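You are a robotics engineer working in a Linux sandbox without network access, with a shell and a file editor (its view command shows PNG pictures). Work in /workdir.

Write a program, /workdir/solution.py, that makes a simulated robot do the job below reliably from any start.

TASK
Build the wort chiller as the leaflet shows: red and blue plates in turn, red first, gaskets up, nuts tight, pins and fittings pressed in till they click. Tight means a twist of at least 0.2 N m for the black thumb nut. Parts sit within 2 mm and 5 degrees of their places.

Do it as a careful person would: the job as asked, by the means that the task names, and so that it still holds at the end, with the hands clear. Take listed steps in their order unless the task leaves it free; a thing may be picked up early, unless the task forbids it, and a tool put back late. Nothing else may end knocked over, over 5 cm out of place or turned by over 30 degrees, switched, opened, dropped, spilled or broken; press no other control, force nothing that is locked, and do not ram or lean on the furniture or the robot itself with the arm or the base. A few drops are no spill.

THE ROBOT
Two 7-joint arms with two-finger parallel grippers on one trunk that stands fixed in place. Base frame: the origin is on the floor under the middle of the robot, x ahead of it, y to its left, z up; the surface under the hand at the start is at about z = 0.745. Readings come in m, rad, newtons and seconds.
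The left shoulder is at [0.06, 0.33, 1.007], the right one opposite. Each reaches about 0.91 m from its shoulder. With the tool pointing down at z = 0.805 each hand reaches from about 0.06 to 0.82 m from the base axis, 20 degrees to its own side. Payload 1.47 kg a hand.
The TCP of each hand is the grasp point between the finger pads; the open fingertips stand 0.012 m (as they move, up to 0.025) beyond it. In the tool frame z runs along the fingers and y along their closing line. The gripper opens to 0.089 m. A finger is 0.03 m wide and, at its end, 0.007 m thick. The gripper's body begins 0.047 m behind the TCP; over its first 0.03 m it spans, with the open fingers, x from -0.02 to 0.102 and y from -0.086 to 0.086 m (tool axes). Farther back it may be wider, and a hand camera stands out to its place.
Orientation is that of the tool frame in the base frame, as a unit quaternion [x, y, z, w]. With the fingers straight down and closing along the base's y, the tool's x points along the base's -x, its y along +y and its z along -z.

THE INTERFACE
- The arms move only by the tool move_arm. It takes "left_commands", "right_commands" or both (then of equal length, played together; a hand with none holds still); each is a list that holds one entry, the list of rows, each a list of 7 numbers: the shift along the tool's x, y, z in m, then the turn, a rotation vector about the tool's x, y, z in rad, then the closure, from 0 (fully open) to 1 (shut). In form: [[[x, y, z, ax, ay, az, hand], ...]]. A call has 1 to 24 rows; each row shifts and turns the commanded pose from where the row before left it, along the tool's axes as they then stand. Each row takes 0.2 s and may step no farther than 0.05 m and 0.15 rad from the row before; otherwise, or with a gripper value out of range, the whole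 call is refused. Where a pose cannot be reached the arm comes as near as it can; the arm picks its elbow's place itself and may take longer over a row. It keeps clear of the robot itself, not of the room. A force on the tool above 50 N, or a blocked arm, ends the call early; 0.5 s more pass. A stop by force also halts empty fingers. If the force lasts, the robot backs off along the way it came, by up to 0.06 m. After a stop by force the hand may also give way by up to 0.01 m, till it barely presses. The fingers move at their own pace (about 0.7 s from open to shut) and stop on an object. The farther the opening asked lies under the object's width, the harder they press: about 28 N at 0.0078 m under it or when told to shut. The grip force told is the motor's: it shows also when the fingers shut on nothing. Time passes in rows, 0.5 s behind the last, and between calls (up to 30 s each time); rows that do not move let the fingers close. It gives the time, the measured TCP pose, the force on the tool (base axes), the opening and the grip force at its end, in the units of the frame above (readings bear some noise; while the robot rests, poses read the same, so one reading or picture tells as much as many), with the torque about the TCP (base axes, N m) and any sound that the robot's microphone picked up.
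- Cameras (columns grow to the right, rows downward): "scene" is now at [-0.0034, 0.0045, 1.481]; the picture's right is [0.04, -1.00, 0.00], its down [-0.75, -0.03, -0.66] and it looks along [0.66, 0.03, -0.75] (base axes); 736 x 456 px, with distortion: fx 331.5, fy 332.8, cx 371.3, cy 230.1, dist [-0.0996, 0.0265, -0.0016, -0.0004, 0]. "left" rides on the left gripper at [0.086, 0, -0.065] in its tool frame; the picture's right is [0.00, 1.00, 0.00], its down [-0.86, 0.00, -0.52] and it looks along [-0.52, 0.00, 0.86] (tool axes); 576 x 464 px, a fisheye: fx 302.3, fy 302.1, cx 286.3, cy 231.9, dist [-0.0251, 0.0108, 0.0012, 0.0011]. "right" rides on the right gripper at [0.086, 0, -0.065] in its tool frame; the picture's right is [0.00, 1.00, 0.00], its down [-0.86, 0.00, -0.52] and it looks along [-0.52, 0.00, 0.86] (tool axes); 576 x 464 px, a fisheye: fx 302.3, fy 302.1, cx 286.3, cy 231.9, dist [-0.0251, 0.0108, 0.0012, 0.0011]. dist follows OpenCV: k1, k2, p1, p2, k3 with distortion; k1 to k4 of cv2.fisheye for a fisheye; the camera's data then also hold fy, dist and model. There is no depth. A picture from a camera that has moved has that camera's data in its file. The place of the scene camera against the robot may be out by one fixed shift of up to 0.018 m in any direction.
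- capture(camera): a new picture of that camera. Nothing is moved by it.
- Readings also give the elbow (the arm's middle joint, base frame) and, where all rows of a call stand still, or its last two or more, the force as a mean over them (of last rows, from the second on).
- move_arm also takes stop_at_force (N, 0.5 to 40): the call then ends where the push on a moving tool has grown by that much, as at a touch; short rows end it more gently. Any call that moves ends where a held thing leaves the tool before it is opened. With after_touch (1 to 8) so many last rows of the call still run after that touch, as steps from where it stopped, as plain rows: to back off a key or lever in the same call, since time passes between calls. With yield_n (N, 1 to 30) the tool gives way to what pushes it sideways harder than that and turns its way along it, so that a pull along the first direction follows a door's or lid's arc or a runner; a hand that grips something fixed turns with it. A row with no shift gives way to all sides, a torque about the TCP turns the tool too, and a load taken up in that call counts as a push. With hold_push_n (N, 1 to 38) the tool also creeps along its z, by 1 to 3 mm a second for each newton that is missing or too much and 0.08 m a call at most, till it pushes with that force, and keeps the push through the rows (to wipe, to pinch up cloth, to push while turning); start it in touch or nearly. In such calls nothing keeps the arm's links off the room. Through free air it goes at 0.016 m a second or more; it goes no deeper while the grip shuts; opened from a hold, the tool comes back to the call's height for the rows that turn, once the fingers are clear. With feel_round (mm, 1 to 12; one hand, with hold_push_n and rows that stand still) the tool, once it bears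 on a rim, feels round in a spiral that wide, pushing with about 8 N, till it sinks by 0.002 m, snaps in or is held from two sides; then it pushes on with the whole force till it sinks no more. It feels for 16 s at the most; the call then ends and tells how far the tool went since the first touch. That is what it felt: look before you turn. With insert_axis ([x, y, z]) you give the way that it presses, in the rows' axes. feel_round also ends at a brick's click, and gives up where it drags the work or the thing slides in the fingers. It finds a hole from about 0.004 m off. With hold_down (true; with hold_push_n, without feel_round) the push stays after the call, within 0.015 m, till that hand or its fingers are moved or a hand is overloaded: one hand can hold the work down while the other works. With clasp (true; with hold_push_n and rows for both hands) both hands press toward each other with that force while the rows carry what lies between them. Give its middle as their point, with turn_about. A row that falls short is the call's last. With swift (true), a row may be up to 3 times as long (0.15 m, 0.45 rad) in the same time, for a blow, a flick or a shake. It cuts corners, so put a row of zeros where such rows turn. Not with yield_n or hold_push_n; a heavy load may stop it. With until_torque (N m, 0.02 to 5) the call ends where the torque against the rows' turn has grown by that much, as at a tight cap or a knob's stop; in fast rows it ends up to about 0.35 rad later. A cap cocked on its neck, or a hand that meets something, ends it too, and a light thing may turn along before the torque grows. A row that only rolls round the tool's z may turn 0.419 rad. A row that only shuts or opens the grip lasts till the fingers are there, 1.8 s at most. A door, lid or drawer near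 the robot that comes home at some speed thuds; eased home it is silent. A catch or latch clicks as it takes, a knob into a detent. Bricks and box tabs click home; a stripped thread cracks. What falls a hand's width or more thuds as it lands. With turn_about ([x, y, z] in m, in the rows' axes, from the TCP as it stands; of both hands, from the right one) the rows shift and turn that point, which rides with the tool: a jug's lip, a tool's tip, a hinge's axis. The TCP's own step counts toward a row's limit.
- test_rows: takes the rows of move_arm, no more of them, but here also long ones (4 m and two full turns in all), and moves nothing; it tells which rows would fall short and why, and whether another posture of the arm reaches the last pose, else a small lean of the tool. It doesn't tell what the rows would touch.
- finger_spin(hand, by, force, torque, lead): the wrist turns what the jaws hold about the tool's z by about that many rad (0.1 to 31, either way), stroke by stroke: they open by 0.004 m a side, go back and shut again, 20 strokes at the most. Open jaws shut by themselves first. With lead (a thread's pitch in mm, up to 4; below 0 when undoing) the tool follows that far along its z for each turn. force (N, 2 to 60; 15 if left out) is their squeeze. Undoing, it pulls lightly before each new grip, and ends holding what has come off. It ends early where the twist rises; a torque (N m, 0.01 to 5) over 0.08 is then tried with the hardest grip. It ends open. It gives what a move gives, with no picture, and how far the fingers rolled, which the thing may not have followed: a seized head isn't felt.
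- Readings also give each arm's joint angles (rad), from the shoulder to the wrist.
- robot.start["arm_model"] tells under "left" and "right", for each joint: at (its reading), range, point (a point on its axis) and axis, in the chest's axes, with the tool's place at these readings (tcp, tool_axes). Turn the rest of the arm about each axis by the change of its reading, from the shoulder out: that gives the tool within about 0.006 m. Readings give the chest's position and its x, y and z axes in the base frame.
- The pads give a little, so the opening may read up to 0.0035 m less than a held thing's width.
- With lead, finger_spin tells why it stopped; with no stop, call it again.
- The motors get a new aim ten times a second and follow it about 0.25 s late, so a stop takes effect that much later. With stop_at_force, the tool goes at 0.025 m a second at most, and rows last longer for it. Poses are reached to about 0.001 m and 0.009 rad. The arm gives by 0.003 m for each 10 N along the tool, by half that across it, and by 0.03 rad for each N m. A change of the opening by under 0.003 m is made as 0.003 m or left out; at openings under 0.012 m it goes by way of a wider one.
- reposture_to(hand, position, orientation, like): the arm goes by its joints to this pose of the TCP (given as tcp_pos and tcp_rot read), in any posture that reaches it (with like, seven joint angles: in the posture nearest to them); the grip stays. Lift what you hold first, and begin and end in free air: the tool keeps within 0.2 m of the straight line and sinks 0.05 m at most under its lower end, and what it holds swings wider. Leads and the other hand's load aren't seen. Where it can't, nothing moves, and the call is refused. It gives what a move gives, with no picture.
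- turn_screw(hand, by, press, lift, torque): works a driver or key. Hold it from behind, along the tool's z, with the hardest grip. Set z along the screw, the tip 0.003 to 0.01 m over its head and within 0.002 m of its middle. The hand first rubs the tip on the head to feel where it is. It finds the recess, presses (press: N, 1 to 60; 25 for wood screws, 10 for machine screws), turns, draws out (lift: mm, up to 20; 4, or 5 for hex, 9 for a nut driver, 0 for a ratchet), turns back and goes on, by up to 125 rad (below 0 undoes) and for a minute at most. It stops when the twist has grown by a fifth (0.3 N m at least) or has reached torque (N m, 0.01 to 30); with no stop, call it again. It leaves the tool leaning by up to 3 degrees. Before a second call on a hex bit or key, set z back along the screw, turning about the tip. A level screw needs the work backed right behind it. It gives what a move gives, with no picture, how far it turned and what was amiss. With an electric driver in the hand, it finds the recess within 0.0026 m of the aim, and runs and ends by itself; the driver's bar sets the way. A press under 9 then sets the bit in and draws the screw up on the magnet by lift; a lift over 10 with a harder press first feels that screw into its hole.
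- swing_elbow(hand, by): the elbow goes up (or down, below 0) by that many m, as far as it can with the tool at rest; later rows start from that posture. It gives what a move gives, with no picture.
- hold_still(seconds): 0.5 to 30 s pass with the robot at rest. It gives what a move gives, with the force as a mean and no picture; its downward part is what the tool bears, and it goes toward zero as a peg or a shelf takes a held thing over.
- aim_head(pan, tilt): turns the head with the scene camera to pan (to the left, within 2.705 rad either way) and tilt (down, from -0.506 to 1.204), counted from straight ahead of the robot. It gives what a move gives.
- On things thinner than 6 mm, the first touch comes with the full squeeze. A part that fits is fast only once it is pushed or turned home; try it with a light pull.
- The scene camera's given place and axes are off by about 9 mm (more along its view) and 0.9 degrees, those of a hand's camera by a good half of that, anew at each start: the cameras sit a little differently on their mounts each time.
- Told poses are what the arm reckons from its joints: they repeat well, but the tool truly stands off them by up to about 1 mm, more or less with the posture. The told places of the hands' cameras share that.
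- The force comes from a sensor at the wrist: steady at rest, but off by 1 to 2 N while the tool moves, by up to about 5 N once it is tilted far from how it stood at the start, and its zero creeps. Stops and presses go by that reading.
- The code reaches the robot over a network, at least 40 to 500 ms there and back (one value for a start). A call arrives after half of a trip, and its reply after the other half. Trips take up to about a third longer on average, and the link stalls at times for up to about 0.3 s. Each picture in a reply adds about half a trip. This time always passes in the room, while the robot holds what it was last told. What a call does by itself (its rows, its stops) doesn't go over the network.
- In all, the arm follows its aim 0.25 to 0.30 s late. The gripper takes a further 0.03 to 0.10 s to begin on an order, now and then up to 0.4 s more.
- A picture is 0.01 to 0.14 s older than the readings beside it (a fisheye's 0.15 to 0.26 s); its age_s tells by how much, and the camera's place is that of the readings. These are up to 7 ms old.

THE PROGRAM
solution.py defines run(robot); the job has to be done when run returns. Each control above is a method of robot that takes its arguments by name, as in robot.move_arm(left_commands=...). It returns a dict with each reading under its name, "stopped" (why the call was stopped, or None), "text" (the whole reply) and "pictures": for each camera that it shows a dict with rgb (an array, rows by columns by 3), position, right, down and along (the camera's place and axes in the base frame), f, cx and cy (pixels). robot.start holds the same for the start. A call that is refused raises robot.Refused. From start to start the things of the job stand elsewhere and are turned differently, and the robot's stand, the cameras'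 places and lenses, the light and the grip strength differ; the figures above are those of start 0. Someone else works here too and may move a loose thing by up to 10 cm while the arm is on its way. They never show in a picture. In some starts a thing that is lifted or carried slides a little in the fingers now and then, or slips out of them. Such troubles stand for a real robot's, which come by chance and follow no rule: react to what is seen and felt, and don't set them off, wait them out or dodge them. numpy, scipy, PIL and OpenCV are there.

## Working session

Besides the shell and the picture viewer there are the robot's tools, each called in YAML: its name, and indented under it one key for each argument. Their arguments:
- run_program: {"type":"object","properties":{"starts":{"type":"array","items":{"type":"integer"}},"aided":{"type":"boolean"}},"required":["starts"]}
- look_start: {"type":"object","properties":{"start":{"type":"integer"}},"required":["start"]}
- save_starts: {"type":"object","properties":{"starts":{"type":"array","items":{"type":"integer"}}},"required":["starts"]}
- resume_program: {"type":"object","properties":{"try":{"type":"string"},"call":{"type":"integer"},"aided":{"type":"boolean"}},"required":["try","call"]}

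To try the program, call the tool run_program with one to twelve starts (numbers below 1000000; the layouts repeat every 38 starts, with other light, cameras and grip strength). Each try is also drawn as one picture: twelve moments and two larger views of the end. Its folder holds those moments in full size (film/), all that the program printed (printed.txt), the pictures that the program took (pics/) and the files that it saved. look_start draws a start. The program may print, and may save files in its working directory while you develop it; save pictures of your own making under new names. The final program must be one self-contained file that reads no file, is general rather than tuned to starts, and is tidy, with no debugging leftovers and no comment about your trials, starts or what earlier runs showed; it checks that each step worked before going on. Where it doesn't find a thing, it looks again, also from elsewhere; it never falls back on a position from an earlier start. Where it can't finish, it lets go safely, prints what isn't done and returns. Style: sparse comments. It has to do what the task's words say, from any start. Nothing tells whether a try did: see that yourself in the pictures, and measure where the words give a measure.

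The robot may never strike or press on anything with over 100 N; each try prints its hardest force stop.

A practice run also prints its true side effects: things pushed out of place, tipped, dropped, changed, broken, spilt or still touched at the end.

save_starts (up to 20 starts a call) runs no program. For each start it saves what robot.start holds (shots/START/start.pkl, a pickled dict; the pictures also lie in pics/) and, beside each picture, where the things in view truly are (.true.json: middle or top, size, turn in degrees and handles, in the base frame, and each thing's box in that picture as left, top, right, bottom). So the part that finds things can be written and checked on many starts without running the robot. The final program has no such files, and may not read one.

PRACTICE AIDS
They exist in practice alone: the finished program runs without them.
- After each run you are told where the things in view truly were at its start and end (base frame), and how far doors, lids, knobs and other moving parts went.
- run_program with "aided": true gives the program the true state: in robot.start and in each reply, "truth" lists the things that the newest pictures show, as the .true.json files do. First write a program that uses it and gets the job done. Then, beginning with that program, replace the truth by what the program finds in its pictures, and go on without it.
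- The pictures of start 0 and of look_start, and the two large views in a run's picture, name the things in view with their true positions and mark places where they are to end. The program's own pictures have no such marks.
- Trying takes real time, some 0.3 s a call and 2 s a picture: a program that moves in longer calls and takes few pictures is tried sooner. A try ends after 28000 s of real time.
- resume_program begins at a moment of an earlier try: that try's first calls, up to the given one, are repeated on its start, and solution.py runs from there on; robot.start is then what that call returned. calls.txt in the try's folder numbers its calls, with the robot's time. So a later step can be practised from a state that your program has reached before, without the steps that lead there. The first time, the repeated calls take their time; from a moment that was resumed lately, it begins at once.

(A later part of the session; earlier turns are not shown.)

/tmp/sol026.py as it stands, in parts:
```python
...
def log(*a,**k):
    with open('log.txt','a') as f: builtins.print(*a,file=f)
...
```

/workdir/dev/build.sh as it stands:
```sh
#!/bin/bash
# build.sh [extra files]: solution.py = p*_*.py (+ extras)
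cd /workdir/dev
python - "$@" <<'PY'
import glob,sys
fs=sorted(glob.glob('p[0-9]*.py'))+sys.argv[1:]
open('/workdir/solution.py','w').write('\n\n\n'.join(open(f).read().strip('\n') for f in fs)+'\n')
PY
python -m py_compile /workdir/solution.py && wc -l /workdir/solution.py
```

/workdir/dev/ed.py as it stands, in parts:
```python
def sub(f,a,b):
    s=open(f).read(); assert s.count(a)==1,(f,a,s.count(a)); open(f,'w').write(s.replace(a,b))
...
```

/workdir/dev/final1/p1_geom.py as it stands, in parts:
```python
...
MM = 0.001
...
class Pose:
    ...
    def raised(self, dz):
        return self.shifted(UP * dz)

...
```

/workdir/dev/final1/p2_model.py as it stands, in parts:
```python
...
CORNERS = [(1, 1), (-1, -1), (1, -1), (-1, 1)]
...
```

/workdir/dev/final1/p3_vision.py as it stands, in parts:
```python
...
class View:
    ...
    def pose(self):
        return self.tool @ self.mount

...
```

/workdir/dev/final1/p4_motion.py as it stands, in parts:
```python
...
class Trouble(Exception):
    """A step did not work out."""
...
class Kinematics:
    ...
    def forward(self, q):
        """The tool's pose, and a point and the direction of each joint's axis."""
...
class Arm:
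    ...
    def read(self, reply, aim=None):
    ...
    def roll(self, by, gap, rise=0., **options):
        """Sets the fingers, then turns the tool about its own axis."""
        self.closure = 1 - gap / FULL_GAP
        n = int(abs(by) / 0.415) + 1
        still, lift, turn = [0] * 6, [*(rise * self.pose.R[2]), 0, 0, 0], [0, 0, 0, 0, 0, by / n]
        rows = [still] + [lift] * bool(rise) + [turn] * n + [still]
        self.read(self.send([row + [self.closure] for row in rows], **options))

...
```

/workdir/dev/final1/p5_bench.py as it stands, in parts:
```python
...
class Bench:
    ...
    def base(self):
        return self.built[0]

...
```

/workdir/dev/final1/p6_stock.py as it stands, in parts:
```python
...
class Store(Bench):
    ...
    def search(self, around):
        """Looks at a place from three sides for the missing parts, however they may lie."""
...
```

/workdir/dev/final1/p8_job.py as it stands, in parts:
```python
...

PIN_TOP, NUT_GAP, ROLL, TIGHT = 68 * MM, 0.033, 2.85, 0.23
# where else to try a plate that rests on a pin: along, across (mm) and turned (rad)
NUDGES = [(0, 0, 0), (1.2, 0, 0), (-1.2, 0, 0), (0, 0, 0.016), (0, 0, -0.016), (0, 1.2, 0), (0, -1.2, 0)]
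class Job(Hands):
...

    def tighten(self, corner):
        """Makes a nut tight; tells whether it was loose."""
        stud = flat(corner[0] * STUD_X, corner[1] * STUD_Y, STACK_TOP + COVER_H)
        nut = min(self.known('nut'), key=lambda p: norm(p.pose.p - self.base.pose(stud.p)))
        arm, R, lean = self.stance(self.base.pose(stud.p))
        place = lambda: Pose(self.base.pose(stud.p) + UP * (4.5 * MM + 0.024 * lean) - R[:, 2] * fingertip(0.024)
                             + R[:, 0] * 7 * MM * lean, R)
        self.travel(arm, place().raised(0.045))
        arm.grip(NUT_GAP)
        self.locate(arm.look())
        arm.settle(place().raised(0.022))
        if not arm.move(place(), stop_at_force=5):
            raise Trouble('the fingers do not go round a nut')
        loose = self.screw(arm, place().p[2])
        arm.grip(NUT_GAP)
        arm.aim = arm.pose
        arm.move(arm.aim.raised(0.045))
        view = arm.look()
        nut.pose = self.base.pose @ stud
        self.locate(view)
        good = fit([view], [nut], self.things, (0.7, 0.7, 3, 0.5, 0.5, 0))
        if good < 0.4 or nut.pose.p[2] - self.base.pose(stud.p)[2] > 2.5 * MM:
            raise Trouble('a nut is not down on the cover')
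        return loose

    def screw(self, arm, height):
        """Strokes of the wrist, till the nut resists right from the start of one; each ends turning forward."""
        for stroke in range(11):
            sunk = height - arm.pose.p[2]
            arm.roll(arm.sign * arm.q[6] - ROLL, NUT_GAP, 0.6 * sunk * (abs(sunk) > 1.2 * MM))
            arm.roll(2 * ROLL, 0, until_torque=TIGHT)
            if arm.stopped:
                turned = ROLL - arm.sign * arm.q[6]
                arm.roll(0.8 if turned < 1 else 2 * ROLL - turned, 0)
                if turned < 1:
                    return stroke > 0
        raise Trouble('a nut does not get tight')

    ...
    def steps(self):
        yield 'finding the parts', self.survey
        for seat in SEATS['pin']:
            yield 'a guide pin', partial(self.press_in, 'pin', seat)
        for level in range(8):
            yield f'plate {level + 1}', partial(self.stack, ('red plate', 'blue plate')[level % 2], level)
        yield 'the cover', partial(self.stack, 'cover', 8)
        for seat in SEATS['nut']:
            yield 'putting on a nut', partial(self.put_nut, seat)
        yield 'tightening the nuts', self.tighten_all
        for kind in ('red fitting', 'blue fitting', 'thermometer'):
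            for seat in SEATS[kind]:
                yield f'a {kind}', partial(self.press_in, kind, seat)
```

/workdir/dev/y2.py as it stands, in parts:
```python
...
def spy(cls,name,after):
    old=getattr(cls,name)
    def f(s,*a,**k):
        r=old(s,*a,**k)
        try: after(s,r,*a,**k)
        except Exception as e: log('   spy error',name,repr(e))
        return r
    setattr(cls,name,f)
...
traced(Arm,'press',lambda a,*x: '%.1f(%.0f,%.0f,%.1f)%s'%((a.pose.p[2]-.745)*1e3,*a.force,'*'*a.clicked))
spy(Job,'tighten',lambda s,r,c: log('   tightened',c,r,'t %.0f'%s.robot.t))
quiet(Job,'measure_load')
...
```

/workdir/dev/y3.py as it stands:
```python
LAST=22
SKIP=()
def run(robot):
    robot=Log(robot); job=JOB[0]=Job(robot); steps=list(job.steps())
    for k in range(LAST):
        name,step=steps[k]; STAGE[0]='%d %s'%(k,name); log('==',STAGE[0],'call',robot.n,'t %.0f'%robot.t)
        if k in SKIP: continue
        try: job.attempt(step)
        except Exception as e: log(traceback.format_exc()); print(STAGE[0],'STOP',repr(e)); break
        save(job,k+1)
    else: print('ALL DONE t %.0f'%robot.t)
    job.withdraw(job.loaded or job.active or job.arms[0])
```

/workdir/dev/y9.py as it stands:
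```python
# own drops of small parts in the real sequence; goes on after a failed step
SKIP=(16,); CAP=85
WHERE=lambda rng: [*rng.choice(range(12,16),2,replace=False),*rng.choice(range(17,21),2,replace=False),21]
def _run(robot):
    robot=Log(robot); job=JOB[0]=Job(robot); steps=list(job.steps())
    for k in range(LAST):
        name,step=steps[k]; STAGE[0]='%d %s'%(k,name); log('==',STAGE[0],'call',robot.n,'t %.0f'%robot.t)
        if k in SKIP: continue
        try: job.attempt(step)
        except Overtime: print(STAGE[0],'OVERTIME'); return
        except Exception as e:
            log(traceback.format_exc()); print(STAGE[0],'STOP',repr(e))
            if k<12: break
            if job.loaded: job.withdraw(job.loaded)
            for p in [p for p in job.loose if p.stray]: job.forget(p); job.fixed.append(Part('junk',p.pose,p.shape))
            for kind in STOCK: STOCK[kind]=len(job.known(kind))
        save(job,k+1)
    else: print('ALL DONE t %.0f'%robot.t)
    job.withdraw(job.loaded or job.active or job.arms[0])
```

```bash
cd /workdir; ls runs/030_start426/pics/*.png | tail -42 | xargs -n1 basename | tr '\n' ' '; sed -n 440,500p runs/030_start426/calls.txt | awk '{printf "%s:%s ", $1,$4}'; echo; for r in 026_start384 026_start398 025_start37 025_start50; do echo == $r; sed -n '/== 16/,/== 17/p' runs/$r/log.txt | grep -E "fit|tightened|roll" | cut -c1-120 | head -26; done
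```

```text
417_right.png 420_right.png 427_right.png 436_right.png 441_left.png 444_left.png 451_left.png 459_left.png 463_left.png 466_left.png 473_left.png 481_left.png 485_left.png 512_left.png 517_right.png 523_left.png 527_left.png 530_left.png 538_right.png 543_left.png 546_left.png 550_left.png 558_right.png 563_left.png 566_left.png 569_left.png 578_right.png 583_left.png 586_left.png 589_left.png 598_right.png 603_left.png 606_left.png 609_left.png 617_right.png 622_left.png 626_left.png 629_left.png 637_right.png 642_left.png 645_left.png 648_left.png 440:move_arm 441:hold_still 442:move_arm 443:move_arm 444:move_arm 445:move_arm 446:move_arm 447:move_arm 448:move_arm 449:move_arm 450:move_arm 451:move_arm 452:move_arm 453:move_arm 454:move_arm 455:move_arm 456:move_arm 457:move_arm 458:move_arm 459:move_arm 460:move_arm 461:move_arm 462:move_arm 463:hold_still 464:capture 465:reposture_to 466:reposture_to 467:move_arm 468:hold_still 469:capture 470:move_arm 471:reposture_to 472:reposture_to 473:move_arm 474:hold_still 475:capture 476:reposture_to 477:hold_still 478:capture 479:reposture_to 480:hold_still 481:capture 482:move_arm 483:move_arm 484:move_arm 485:reposture_to 486:reposture_to 487:move_arm 488:hold_still 489:capture 490:move_arm 491:reposture_to 492:reposture_to 493:hold_still 494:capture 495:reposture_to 496:hold_still 497:capture 498:reposture_to 499:hold_still 500:capture 
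== 026_start384
   fit base+ v[91] q0.95 p[ 0.6586 -0.0061  0.7449] d[ 0.1 -0.5 -0.1] dyaw0.0 tilt0.0
   roll 5.70: q7 -2.63 p[0.6182 0.0741 0.8415] F[ 1.7 -0.2  0. ] tw -0.05 gap 23.2
   roll 5.70: q7 -2.82 p[0.6181 0.0744 0.8413] F[ 1.6  0.1 -2.1] tw -0.05 gap 24.0
   roll 5.70: q7 -2.86 p[0.6182 0.0742 0.8423] F[1.2 0.7 0.1] tw -0.05 gap 24.0
   roll 5.70: q7 -2.85 p[0.6185 0.0741 0.8419] F[ 2.3 -0.5 -1.9] tw -0.05 gap 23.7
   roll 5.70: q7 -2.84 p[0.6179 0.0743 0.8418] F[ 2.  -0.1 -2.1] tw -0.04 gap 23.7
   roll 5.70: q7 -2.85 p[0.6183 0.0743 0.8423] F[ 0.6  0.2 -0.1] tw -0.05 gap 23.2
   roll 5.70: q7 -2.85 p[0.6179 0.0743 0.8428] F[ 1.2  0.5 -0.1] tw 0.08 gap 23.7
   roll 5.70: q7 1.74 p[0.6183 0.0741 0.8433] F[ 1.9  0.4 -0.1] tw -0.11 gap 23.7
   roll 4.59: q7 -2.48 p[0.6183 0.0741 0.8439] F[ 2.5  0.2 -0.1] tw 0.19 gap 24.0
   roll 5.70: q7 2.41 p[0.6186 0.0735 0.8416] F[1.1 0.4 0.2] tw -0.11 gap 23.7
   roll 0.80: q7 1.68 p[0.6181 0.0733 0.8415] F[-0.2  0.2  0.5] tw 0.02 gap 23.2
   fit base+ v[92] q0.85 p[ 0.6581 -0.0061  0.745 ] d[-0.5 -0.   0. ] dyaw-0.3 tilt0.1
   fit nut v[92] q0.94 p[0.6181 0.0738 0.8116] d[ 0.2 -0.3 -1.3] dyaw0.0 tilt0.0
   tightened (1, 1) True t 880
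   fit base+ v[93] q0.89 p[ 0.6576 -0.0062  0.7447] d[-0.6 -0.1 -0.3] dyaw0.1 tilt0.2
   roll 5.70: q7 2.65 p[ 0.6979 -0.0874  0.8415] F[-0.5 -2.9  0.7] tw -0.01 gap 23.7
   roll 5.70: q7 2.86 p[ 0.6983 -0.087   0.8417] F[ 2.7 -0.8  0.8] tw 0.03 gap 23.7
   roll 5.70: q7 2.85 p[ 0.6976 -0.0874  0.8416] F[-0.2 -2.9  0.9] tw 0.02 gap 23.7
   roll 5.70: q7 2.85 p[ 0.6978 -0.0871  0.8413] F[-0.8 -2.7  0.8] tw -0.01 gap 24.0
   roll 5.70: q7 2.85 p[ 0.6978 -0.0874  0.8414] F[-0.3 -2.9  0.9] tw 0.01 gap 24.0
   roll 5.70: q7 2.85 p[ 0.6995 -0.0862  0.8416] F[5.5 0.7 0.7] tw 0.12 gap 23.2
   roll 5.70: q7 -2.21 p[ 0.6979 -0.0858  0.8423] F[-1.6 -0.5  1.6] tw -0.15 gap 23.2
   roll 0.80: q7 -1.48 p[ 0.6983 -0.0853  0.8421] F[1.1 1.7 0.7] tw 0.12 gap 23.2
   fit base+ v[94] q0.81 p[ 0.6585 -0.0068  0.7444] d[ 0.9 -0.6 -0.6] dyaw0.0 tilt0.1
   fit nut v[94] q0.87 p[ 0.6995 -0.087   0.8118] d[ 0.7  0.  -0.5] dyaw0.0 tilt0.1
== 026_start398
   fit base+ v[81] q0.91 p[0.6629 0.0019 0.7446] d[-0.2 -0.1 -0.4] dyaw0.3 tilt0.0
   roll 5.70: q7 -2.63 p[0.5848 0.0462 0.8417] F[ 1.  -3.  -0.8] tw -0.01 gap 23.5
   roll 5.70: q7 -2.83 p[0.5848 0.0467 0.8414] F[-2.3 -0.3 -0.9] tw -0.01 gap 23.5
   roll 5.70: q7 -2.84 p[0.5851 0.0462 0.8414] F[ 0.9 -0.8 -0.6] tw -0.05 gap 23.1
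   roll 5.70: q7 -2.86 p[0.5854 0.0461 0.8411] F[ 2.  -2.8 -2.9] tw -0.02 gap 23.1
   roll 5.70: q7 -2.85 p[0.5846 0.0465 0.841 ] F[-3.3  0.1 -1. ] tw -0.03 gap 23.5
   roll 5.70: q7 -2.85 p[0.5849 0.0465 0.8412] F[ 0.2 -1.9 -0.9] tw 0.00 gap 23.5
   roll 5.70: q7 -2.84 p[0.5848 0.0464 0.8411] F[-1.4 -0.6 -0.8] tw 0.01 gap 23.9
   roll 0.01: q7 -2.85 p[0.5848 0.0464 0.8411] F[-0.7 -0.1 -0.7] tw 0.07 gap 23.9
   roll 5.70: q7 2.29 p[0.5853 0.0463 0.8409] F[ 0.4  0.  -0.9] tw -0.06 gap 23.9
   roll 0.80: q7 1.56 p[0.5857 0.0471 0.8405] F[-0.1  2.4 -0.4] tw 0.28 gap 23.5
   fit base+ v[82] q0.63 p[ 0.6621 -0.0005  0.7456] d[-0.8 -2.3  0.6] dyaw-0.2 tilt0.1
   fit nut v[82] q0.87 p[0.5848 0.0448 0.8099] d[ 0.2 -0.1 -3.4] dyaw0.0 tilt0.1
   tightened (1, 1) True t 761
   fit base+ v[83] q0.73 p[0.6603 0.0003 0.7449] d[-1.8  0.8 -0.1] dyaw-0.4 tilt0.1
   roll 5.70: q7 2.68 p[ 0.7359 -0.0483  0.8455] F[ 2.6 -2.6  0.1] tw 0.02 gap 23.5
   roll 5.70: q7 2.85 p[ 0.7359 -0.0479  0.8474] F[ 0.7 -3.5  1.7] tw 0.02 gap 23.1
   roll 5.70: q7 2.84 p[ 0.7361 -0.048   0.8445] F[ 1.4 -3.1  0.3] tw 0.04 gap 23.1
   roll 5.70: q7 2.85 p[ 0.7357 -0.048   0.8468] F[ 0.6 -3.1  1.4] tw 0.03 gap 23.1
   roll 5.70: q7 2.86 p[ 0.7354 -0.0481  0.8475] F[ 0.9 -3.2  0.6] tw 0.06 gap 23.1
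   roll 5.70: q7 0.58 p[ 0.7378 -0.0477  0.8461] F[-0.2 -1.3 -0.1] tw -0.06 gap 23.5
   roll 2.27: q7 2.71 p[ 0.7363 -0.0475  0.8463] F[-3.5 -1.7  0.6] tw 0.20 gap 23.9
   roll 5.70: q7 -2.36 p[ 0.7386 -0.0483  0.8472] F[ 0.6 -1.3  0.1] tw -0.19 gap 23.5
   roll 0.80: q7 -1.62 p[ 0.7376 -0.0491  0.8469] F[ 1.2 -2.   0.9] tw 0.18 gap 24.4
   fit base+ v[84] q0.88 p[ 0.6622 -0.0007  0.7444] d[ 1.9 -1.  -0.6] dyaw-0.6 tilt0.0
   fit nut v[84] q0.75 p[ 0.7399 -0.0471  0.8124] d[0.9 0.1 0. ] dyaw-0.0 tilt0.1
== 025_start37
== 025_start50
```

View /workdir/runs/030_start426/film.png

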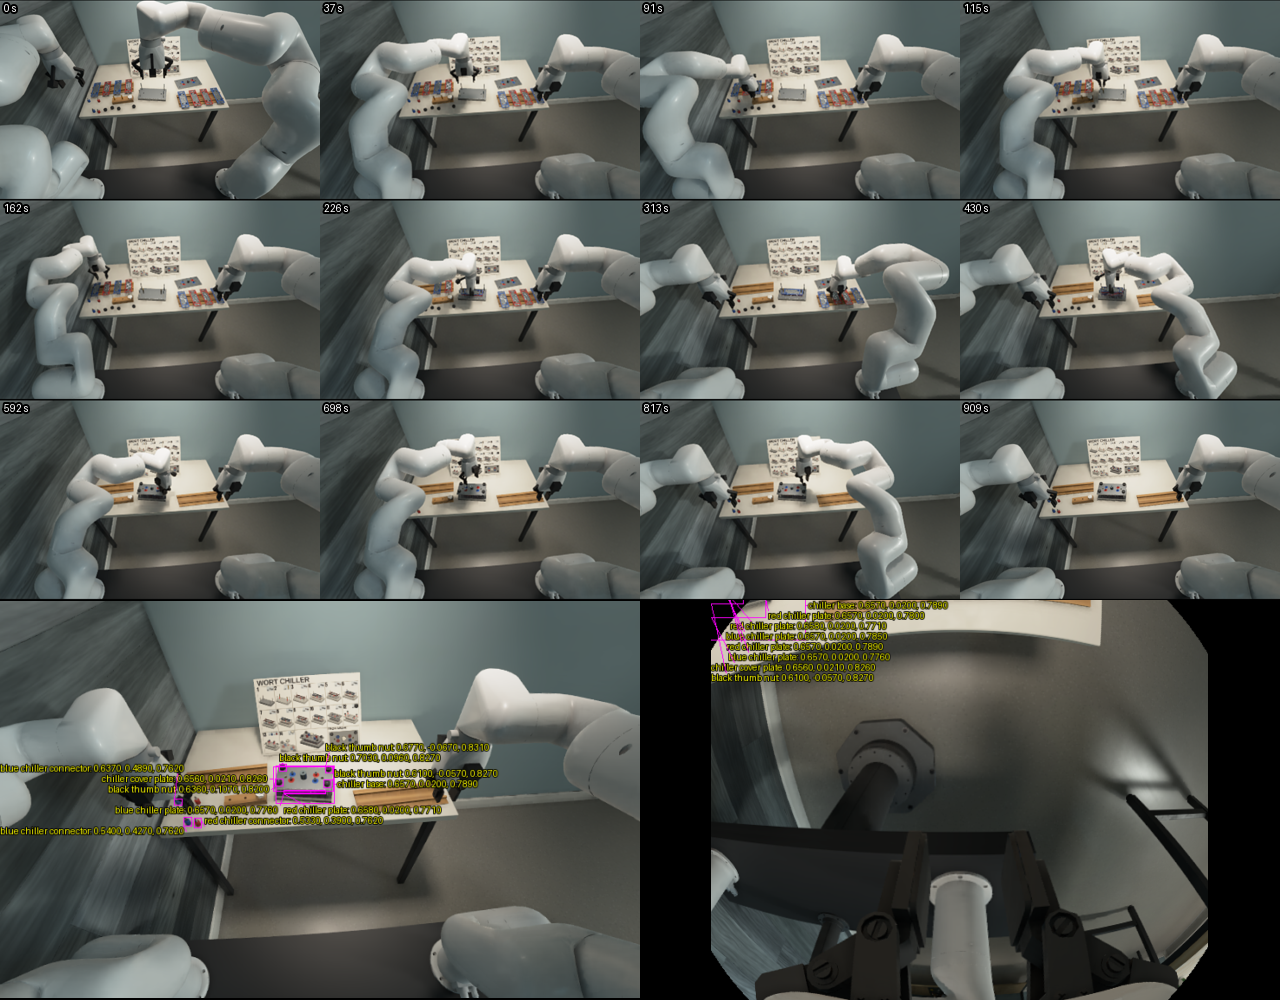

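```bash
cd /workdir && python - <<'E'
import glob,re
for f in sorted(glob.glob('runs/0[12]*/log.txt')):
    s=open(f).read()
    if 'tightened' not in s: continue
    s=s[s.index('== 16'):]; out=[]; n=0; rad=0; q=[]; z=None
    for l in s.split('\n'):
        if l.startswith('== 17'): break
        m=re.search(r'roll ([\d.]+): q7 (-?[\d.]+)',l)
        if m and m.group(1)=='5.70':
            n+=1
        m=re.search(r'fit base\+ .* q([\d.]+)',l)
        if m: q.append(m.group(1))
        m=re.search(r'fit nut .* q([\d.]+).* d\[\s*\S+\s+\S+\s+(\S+)\s*\]',l)
        if m: z=m.group(2)
        if 'tightened' in l: out.append('%d(z%s q%s)'%(n,z,'/'.join(x[1:] for x in q))); n=0; q=[]
    print(f[5:-8],' '.join(out))
E
```

```text
019_start155 8(z-1.2 q.79/.71) 7(z0.1 q.82/.89) 8(z-1.3 q.95/.81) 8(z-0.8 q.87/.88) 1(z-1.2 q.77/.81) 2(z-0.3 q.94/.88) 1(z-1.2 q.95/.79) 1(z-0.9 q.79/.89) 1(z-0.9 q.78/.72)
019_start163 8(z-1.2 q.81/.67) 7(z-1.1 q.71/.83) 8(z-1.3 q.86/.86) 8(z-0.5 q.80/.97) 1(z-1.4 q.79/.80) 2(z-1. q.86/.94) 1(z-1.5 q.87/.78) 1(z-0.6 q.78/.95) 1(z-1.3 q.77/.74)
019_start177 9(z-2.3 q.98/.80) 8(z-1. q.75/.97) 8(z-1.5 q.94/.88) 8(z-1.2 q.93/.88) 1(z-1.4 q.90/.94) 1(z-1.2 q.88/.94) 1(z-1.9 q.92/.90)
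024_start37 9(z-0.8 q.95/.71) 7(z-0.9 q.70/.85) 8(z-1.3 q.93/.88) 8(z-0.8 q.91/.90) 1(z-1.1 q.94/.87) 2(z-1. q.90/.94) 1(z-1.3 q.94/.85) 1(z-1. q.92/.92) 1(z-1.1 q.94/.93)
024_start50 8(z-0.9 q.95/.69) 7(z0.7 q.81/.92) 8(z-0.3 q.91/.82) 8(z0.9 q.93/.83) 1(z0. q.91/.93) 2(z0.2 q.89/.88) 1(z-0.5 q.91/.83) 1(z1.3 q.93/.82) 1(z0.1 q.93/.90)
024_start51 8(z-1. q.96/.79) 8(z0.3 q.69/.95) 8(z-0.9 q.94/.88) 8(z-0.4 q.97/.89) 1(z-0.8 q.93/.86) 1(z0.1 q.92/.95) 1(z-0.7 q.94/.87)
026_start384 9(z-1.3 q.95/.85) 7(z-0.5 q.89/.81) 8(z-1.4 q.94/.82) 8(z-0.4 q.90/.83) 1(z-1.5 q.94/.88) 2(z-0.5 q.91/.94) 1(z-1.5 q.93/.83) 1(z-0.3 q.91/.86) 1(z-1.4 q.92/.85)
026_start391 8(z-2. q.91/.79) 7(z-1.4 q.73/.83) 8(z-1.4 q.94/.87) 8(z-0.8 q.89/.94) 1(z-1.6 q.88/.84) 2(z-1.1 q.93/.94) 1(z-1.4 q.92/.87) 1(z-1. q.91/.94) 1(z-1.4 q.88/.77)
026_start398 8(z-3.4 q.91/.63) 7(z0. q.73/.88) 8(z-1.1 q.90/.72) 8(z-0.1 q.88/.95) 1(z-1.3 q.89/.74) 2(z-0.2 q.87/.89) 1(z-1.2 q.87/.67) 1(z-0. q.83/.92) 1(z-1.4 q.90/.81)
026_start401 8(z-1. q.87/.64) 8(z-0.6 q.82/.85) 8(z-1.3 q.78/.74) 8(z-0.5 q.95/.91) 1(z-1.2 q.84/.63) 1(z-0.8 q.79/.88) 1(z-1.6 q.74/.76)
```

```bash
cd /workdir && python - <<'E'
# strokes per visit in the unlogged runs: count move_arm calls between pictures, late in the run
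import glob
for d in sorted(glob.glob('runs/029_*')+glob.glob('runs/030_*')):
    L=[l.split() for l in open(d+'/calls.txt')]
    out=[];n=0;t0=0
    for l in L:
        if l[3]=='move_arm': n+=1
        else:
            if n>=11: out.append('%s:%d'%(l[0],n))
            n=0
    print(d[5:],' '.join(out))
E
```

```text
029_start419 479:21 507:19 537:21 567:21 846:12
029_start420 460:20 491:22 521:21 551:21 811:11
029_start423 461:21 491:21 521:21 551:21 783:11
029_start424 460:21 490:21 520:21 550:21 840:11
030_start426 463:21
030_start428 541:20 568:18 598:21 628:21 814:11 909:13
030_start429 473:21 502:21 531:21 560:21
030_start433 460:21 510:21 540:21 570:21 839:13
030_start435 470:23 497:18 527:21 557:21 835:12
030_start438 497:23 524:18 554:21 584:21 736:11 857:11
030_start449 465:23 493:19 523:21 553:21
030_start451 477:23 504:18 534:21 564:21 840:12
```

```bash
cd /workdir/dev && cat > /tmp/e11.py <<'E'
from ed import *
f='p8_job.py'
sub(f,"PIN_TOP, NUT_GAP, ROLL, TIGHT = 68 * MM, 0.033, 2.85, 0.23","PIN_TOP, NUT_GAP, ROLL, TIGHT = 68 * MM, 0.033, 2.85, 0.23\nRUN_DOWN, MOST_STROKES = 5, 11")
sub(f,'''    def tighten(self, corner):
        """Makes a nut tight; tells whether it was loose."""''','''    def tighten(self, corner, fully=True):
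        """Makes a nut tight, or only runs it down to just over the cover; tells whether it was loose."""''')
sub(f,"        loose = self.screw(arm, place().p[2])\n","""        strokes = self.screw(arm, place().p[2], MOST_STROKES if fully else RUN_DOWN)
        if strokes == MOST_STROKES:
            raise Trouble('a nut does not get tight')
""")
sub(f,"        nut.pose = self.base.pose @ stud\n","        nut.pose = self.base.pose @ stud.raised(0 if fully else MM)\n")
sub(f,"""nut.pose.p[2] - self.base.pose(stud.p)[2] > 2.5 * MM:
            raise Trouble('a nut is not down on the cover')
        return loose""","""nut.pose.p[2] - self.base.pose(stud.p)[2] > (2.5 if fully else 3.7) * MM:
            raise Trouble('a nut is not down on the cover')
        return strokes > 0""")
sub(f,'''    def screw(self, arm, height):
        """Strokes of the wrist, till the nut resists right from the start of one; each ends turning forward."""
        for stroke in range(11):''','''    def screw(self, arm, height, most):
        """Strokes of the wrist, till the nut resists right from the start of one; gives how many turned it."""
        for stroke in range(most):''')
sub(f,"""                    return stroke > 0
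        raise Trouble('a nut does not get tight')""","""                    return stroke
        return most""")
sub(f,"        yield 'tightening the nuts', self.tighten_all","        # a lone tight nut would lever the cover up, so the one across from it has to be down first\n        yield 'running down a nut', partial(self.tighten, CORNERS[1], fully=False)\n        yield 'tightening the nuts', self.tighten_all")
sub('y3.py','LAST=22','LAST=23')
sub('y9.py','SKIP=(16,)','SKIP=(16,17)')
sub('y9.py','range(17,21),2,replace=False),21]','range(18,22),2,replace=False),22]')
sub('y2.py',"spy(Job,'tighten',lambda s,r,c: log(","spy(Job,'tighten',lambda s,r,c,**k: log(")
sub('y0.py','CAP=100','CAP=200')
E
PYTHONPATH=. python /tmp/e11.py && awk 'length>120 {print FILENAME":"FNR": "$0}' p[0-9]*.py; ./build.sh y0.py y2.py y3.py; timeout 550 python dry.py 5 2>&1 | tail -4; sed -n '/== 16/,/== 18/p' /tmp/dry/log.txt | grep -E "==|tightened|roll" | cut -c1-90 | head -30; sed -n '/def tighten(/,/def tighten_all/p' p8_job.py
```

```text
2086 /workdir/solution.py
ALL DONE t 0
moves 392 short [] 20s
== 16 running down a nut call 386 t 0
   roll 5.70: q7 -2.85 p[0.5724 0.1036 0.8424] F[0. 0. 0.] tw 0.00 gap 24.0
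   roll 5.70: q7 -2.85 p[0.5724 0.1036 0.8424] F[0. 0. 0.] tw 0.00 gap 24.0
   roll 5.70: q7 2.44 p[0.5724 0.1036 0.8424] F[0. 0. 0.] tw 0.00 gap 24.0
   roll 0.80: q7 1.64 p[0.5724 0.1036 0.8424] F[0. 0. 0.] tw 0.00 gap 24.0
   tightened (-1, -1) True t 0
== 17 tightening the nuts call 404 t 0
   roll 5.70: q7 2.85 p[ 0.6256 -0.0676  0.8424] F[0. 0. 0.] tw 0.00 gap 24.0
   roll 5.70: q7 2.85 p[ 0.6256 -0.0676  0.8424] F[0. 0. 0.] tw 0.00 gap 24.0
   roll 5.70: q7 -2.44 p[ 0.6256 -0.0676  0.8424] F[0. 0. 0.] tw 0.00 gap 24.0
   roll 0.80: q7 -1.64 p[ 0.6256 -0.0676  0.8424] F[0. 0. 0.] tw 0.00 gap 24.0
   tightened (1, 1) True t 0
   roll 5.70: q7 -2.85 p[0.5724 0.1036 0.8424] F[0. 0. 0.] tw 0.00 gap 24.0
   roll 5.70: q7 -2.85 p[0.5724 0.1036 0.8424] F[0. 0. 0.] tw 0.00 gap 24.0
   roll 5.70: q7 2.44 p[0.5724 0.1036 0.8424] F[0. 0. 0.] tw 0.00 gap 24.0
   roll 0.80: q7 1.64 p[0.5724 0.1036 0.8424] F[0. 0. 0.] tw 0.00 gap 24.0
   tightened (-1, -1) True t 0
   roll 5.70: q7 2.85 p[ 0.5579 -0.0617  0.8424] F[0. 0. 0.] tw 0.00 gap 24.0
   roll 5.70: q7 2.85 p[ 0.5579 -0.0617  0.8424] F[0. 0. 0.] tw 0.00 gap 24.0
   roll 5.70: q7 -2.44 p[ 0.5579 -0.0617  0.8424] F[0. 0. 0.] tw 0.00 gap 24.0
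   roll 0.80: q7 -1.64 p[ 0.5579 -0.0617  0.8424] F[0. 0. 0.] tw 0.00 gap 24.0
   tightened (1, -1) True t 0
   roll 5.70: q7 2.44 p[0.6401 0.0977 0.8424] F[0. 0. 0.] tw 0.00 gap 24.0
   roll 0.80: q7 1.64 p[0.6401 0.0977 0.8424] F[0. 0. 0.] tw 0.00 gap 24.0
   tightened (-1, 1) False t 0
   roll 5.70: q7 -2.44 p[ 0.6256 -0.0676  0.8424] F[0. 0. 0.] tw 0.00 gap 24.0
   roll 0.80: q7 -1.64 p[ 0.6256 -0.0676  0.8424] F[0. 0. 0.] tw 0.00 gap 24.0
   tightened (1, 1) False t 0
   roll 5.70: q7 2.44 p[0.5724 0.1036 0.8424] F[0. 0. 0.] tw 0.00 gap 24.0
   roll 0.80: q7 1.64 p[0.5724 0.1036 0.8424] F[0. 0. 0.] tw 0.00 gap 24.0
    def tighten(self, corner, fully=True):
        """Makes a nut tight, or only runs it down to just over the cover; tells whether it was loose."""
        stud = flat(corner[0] * STUD_X, corner[1] * STUD_Y, STACK_TOP + COVER_H)
        nut = min(self.known('nut'), key=lambda p: norm(p.pose.p - self.base.pose(stud.p)))
        arm, R, lean = self.stance(self.base.pose(stud.p))
        place = lambda: Pose(self.base.pose(stud.p) + UP * (4.5 * MM + 0.024 * lean) - R[:, 2] * fingertip(0.024)
                             + R[:, 0] * 7 * MM * lean, R)
        self.travel(arm, place().raised(0.045))
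        arm.grip(NUT_GAP)
        self.locate(arm.look())
        arm.settle(place().raised(0.022))
        if not arm.move(place(), stop_at_force=5):
            raise Trouble('the fingers do not go round a nut')
        strokes = self.screw(arm, place().p[2], MOST_STROKES if fully else RUN_DOWN)
        if strokes == MOST_STROKES:
            raise Trouble('a nut does not get tight')
        arm.grip(NUT_GAP)
        arm.aim = arm.pose
        arm.move(arm.aim.raised(0.045))
        view = arm.look()
        nut.pose = self.base.pose @ stud.raised(0 if fully else MM)
        self.locate(view)
        good = fit([view], [nut], self.things, (0.7, 0.7, 3, 0.5, 0.5, 0))
        if good < 0.4 or nut.pose.p[2] - self.base.pose(stud.p)[2] > (2.5 if fully else 3.7) * MM:
            raise Trouble('a nut is not down on the cover')
        return strokes > 0

    def screw(self, arm, height, most):
        """Strokes of the wrist, till the nut resists right from the start of one; gives how many turned it."""
        for stroke in range(most):
            sunk = height - arm.pose.p[2]
            arm.roll(arm.sign * arm.q[6] - ROLL, NUT_GAP, 0.6 * sunk * (abs(sunk) > 1.2 * MM))
            arm.roll(2 * ROLL, 0, until_torque=TIGHT)
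            if arm.stopped:
                turned = ROLL - arm.sign * arm.q[6]
                arm.roll(0.8 if turned < 1 else 2 * ROLL - turned, 0)
                if turned < 1:
                    return stroke
        return most

    def tighten_all(self):
```

```bash
cd /workdir/dev && cat > y10.py <<'E'
# measures how much twist a tight nut takes from the fingers
_screw=Job.screw; PROBED=[0]
def screw(s,arm,height,most):
    r=_screw(s,arm,height,most)
    if r==0 and PROBED[0]<2:
        PROBED[0]+=1; best=TIGHT
        for th in (0.26,0.30,0.35,0.42):
            arm.roll(arm.sign*arm.q[6]-1.0,NUT_GAP); arm.roll(1.6,0,until_torque=th)
            if not arm.stopped: break
            best=th; arm.roll(0.5,0)
        log('   TWIST',arm.side,best); print('twist at least',best)
    return r
Job.screw=screw
E
./build.sh y0.py y2.py y3.py y10.py
```

```text
2101 /workdir/solution.py
```

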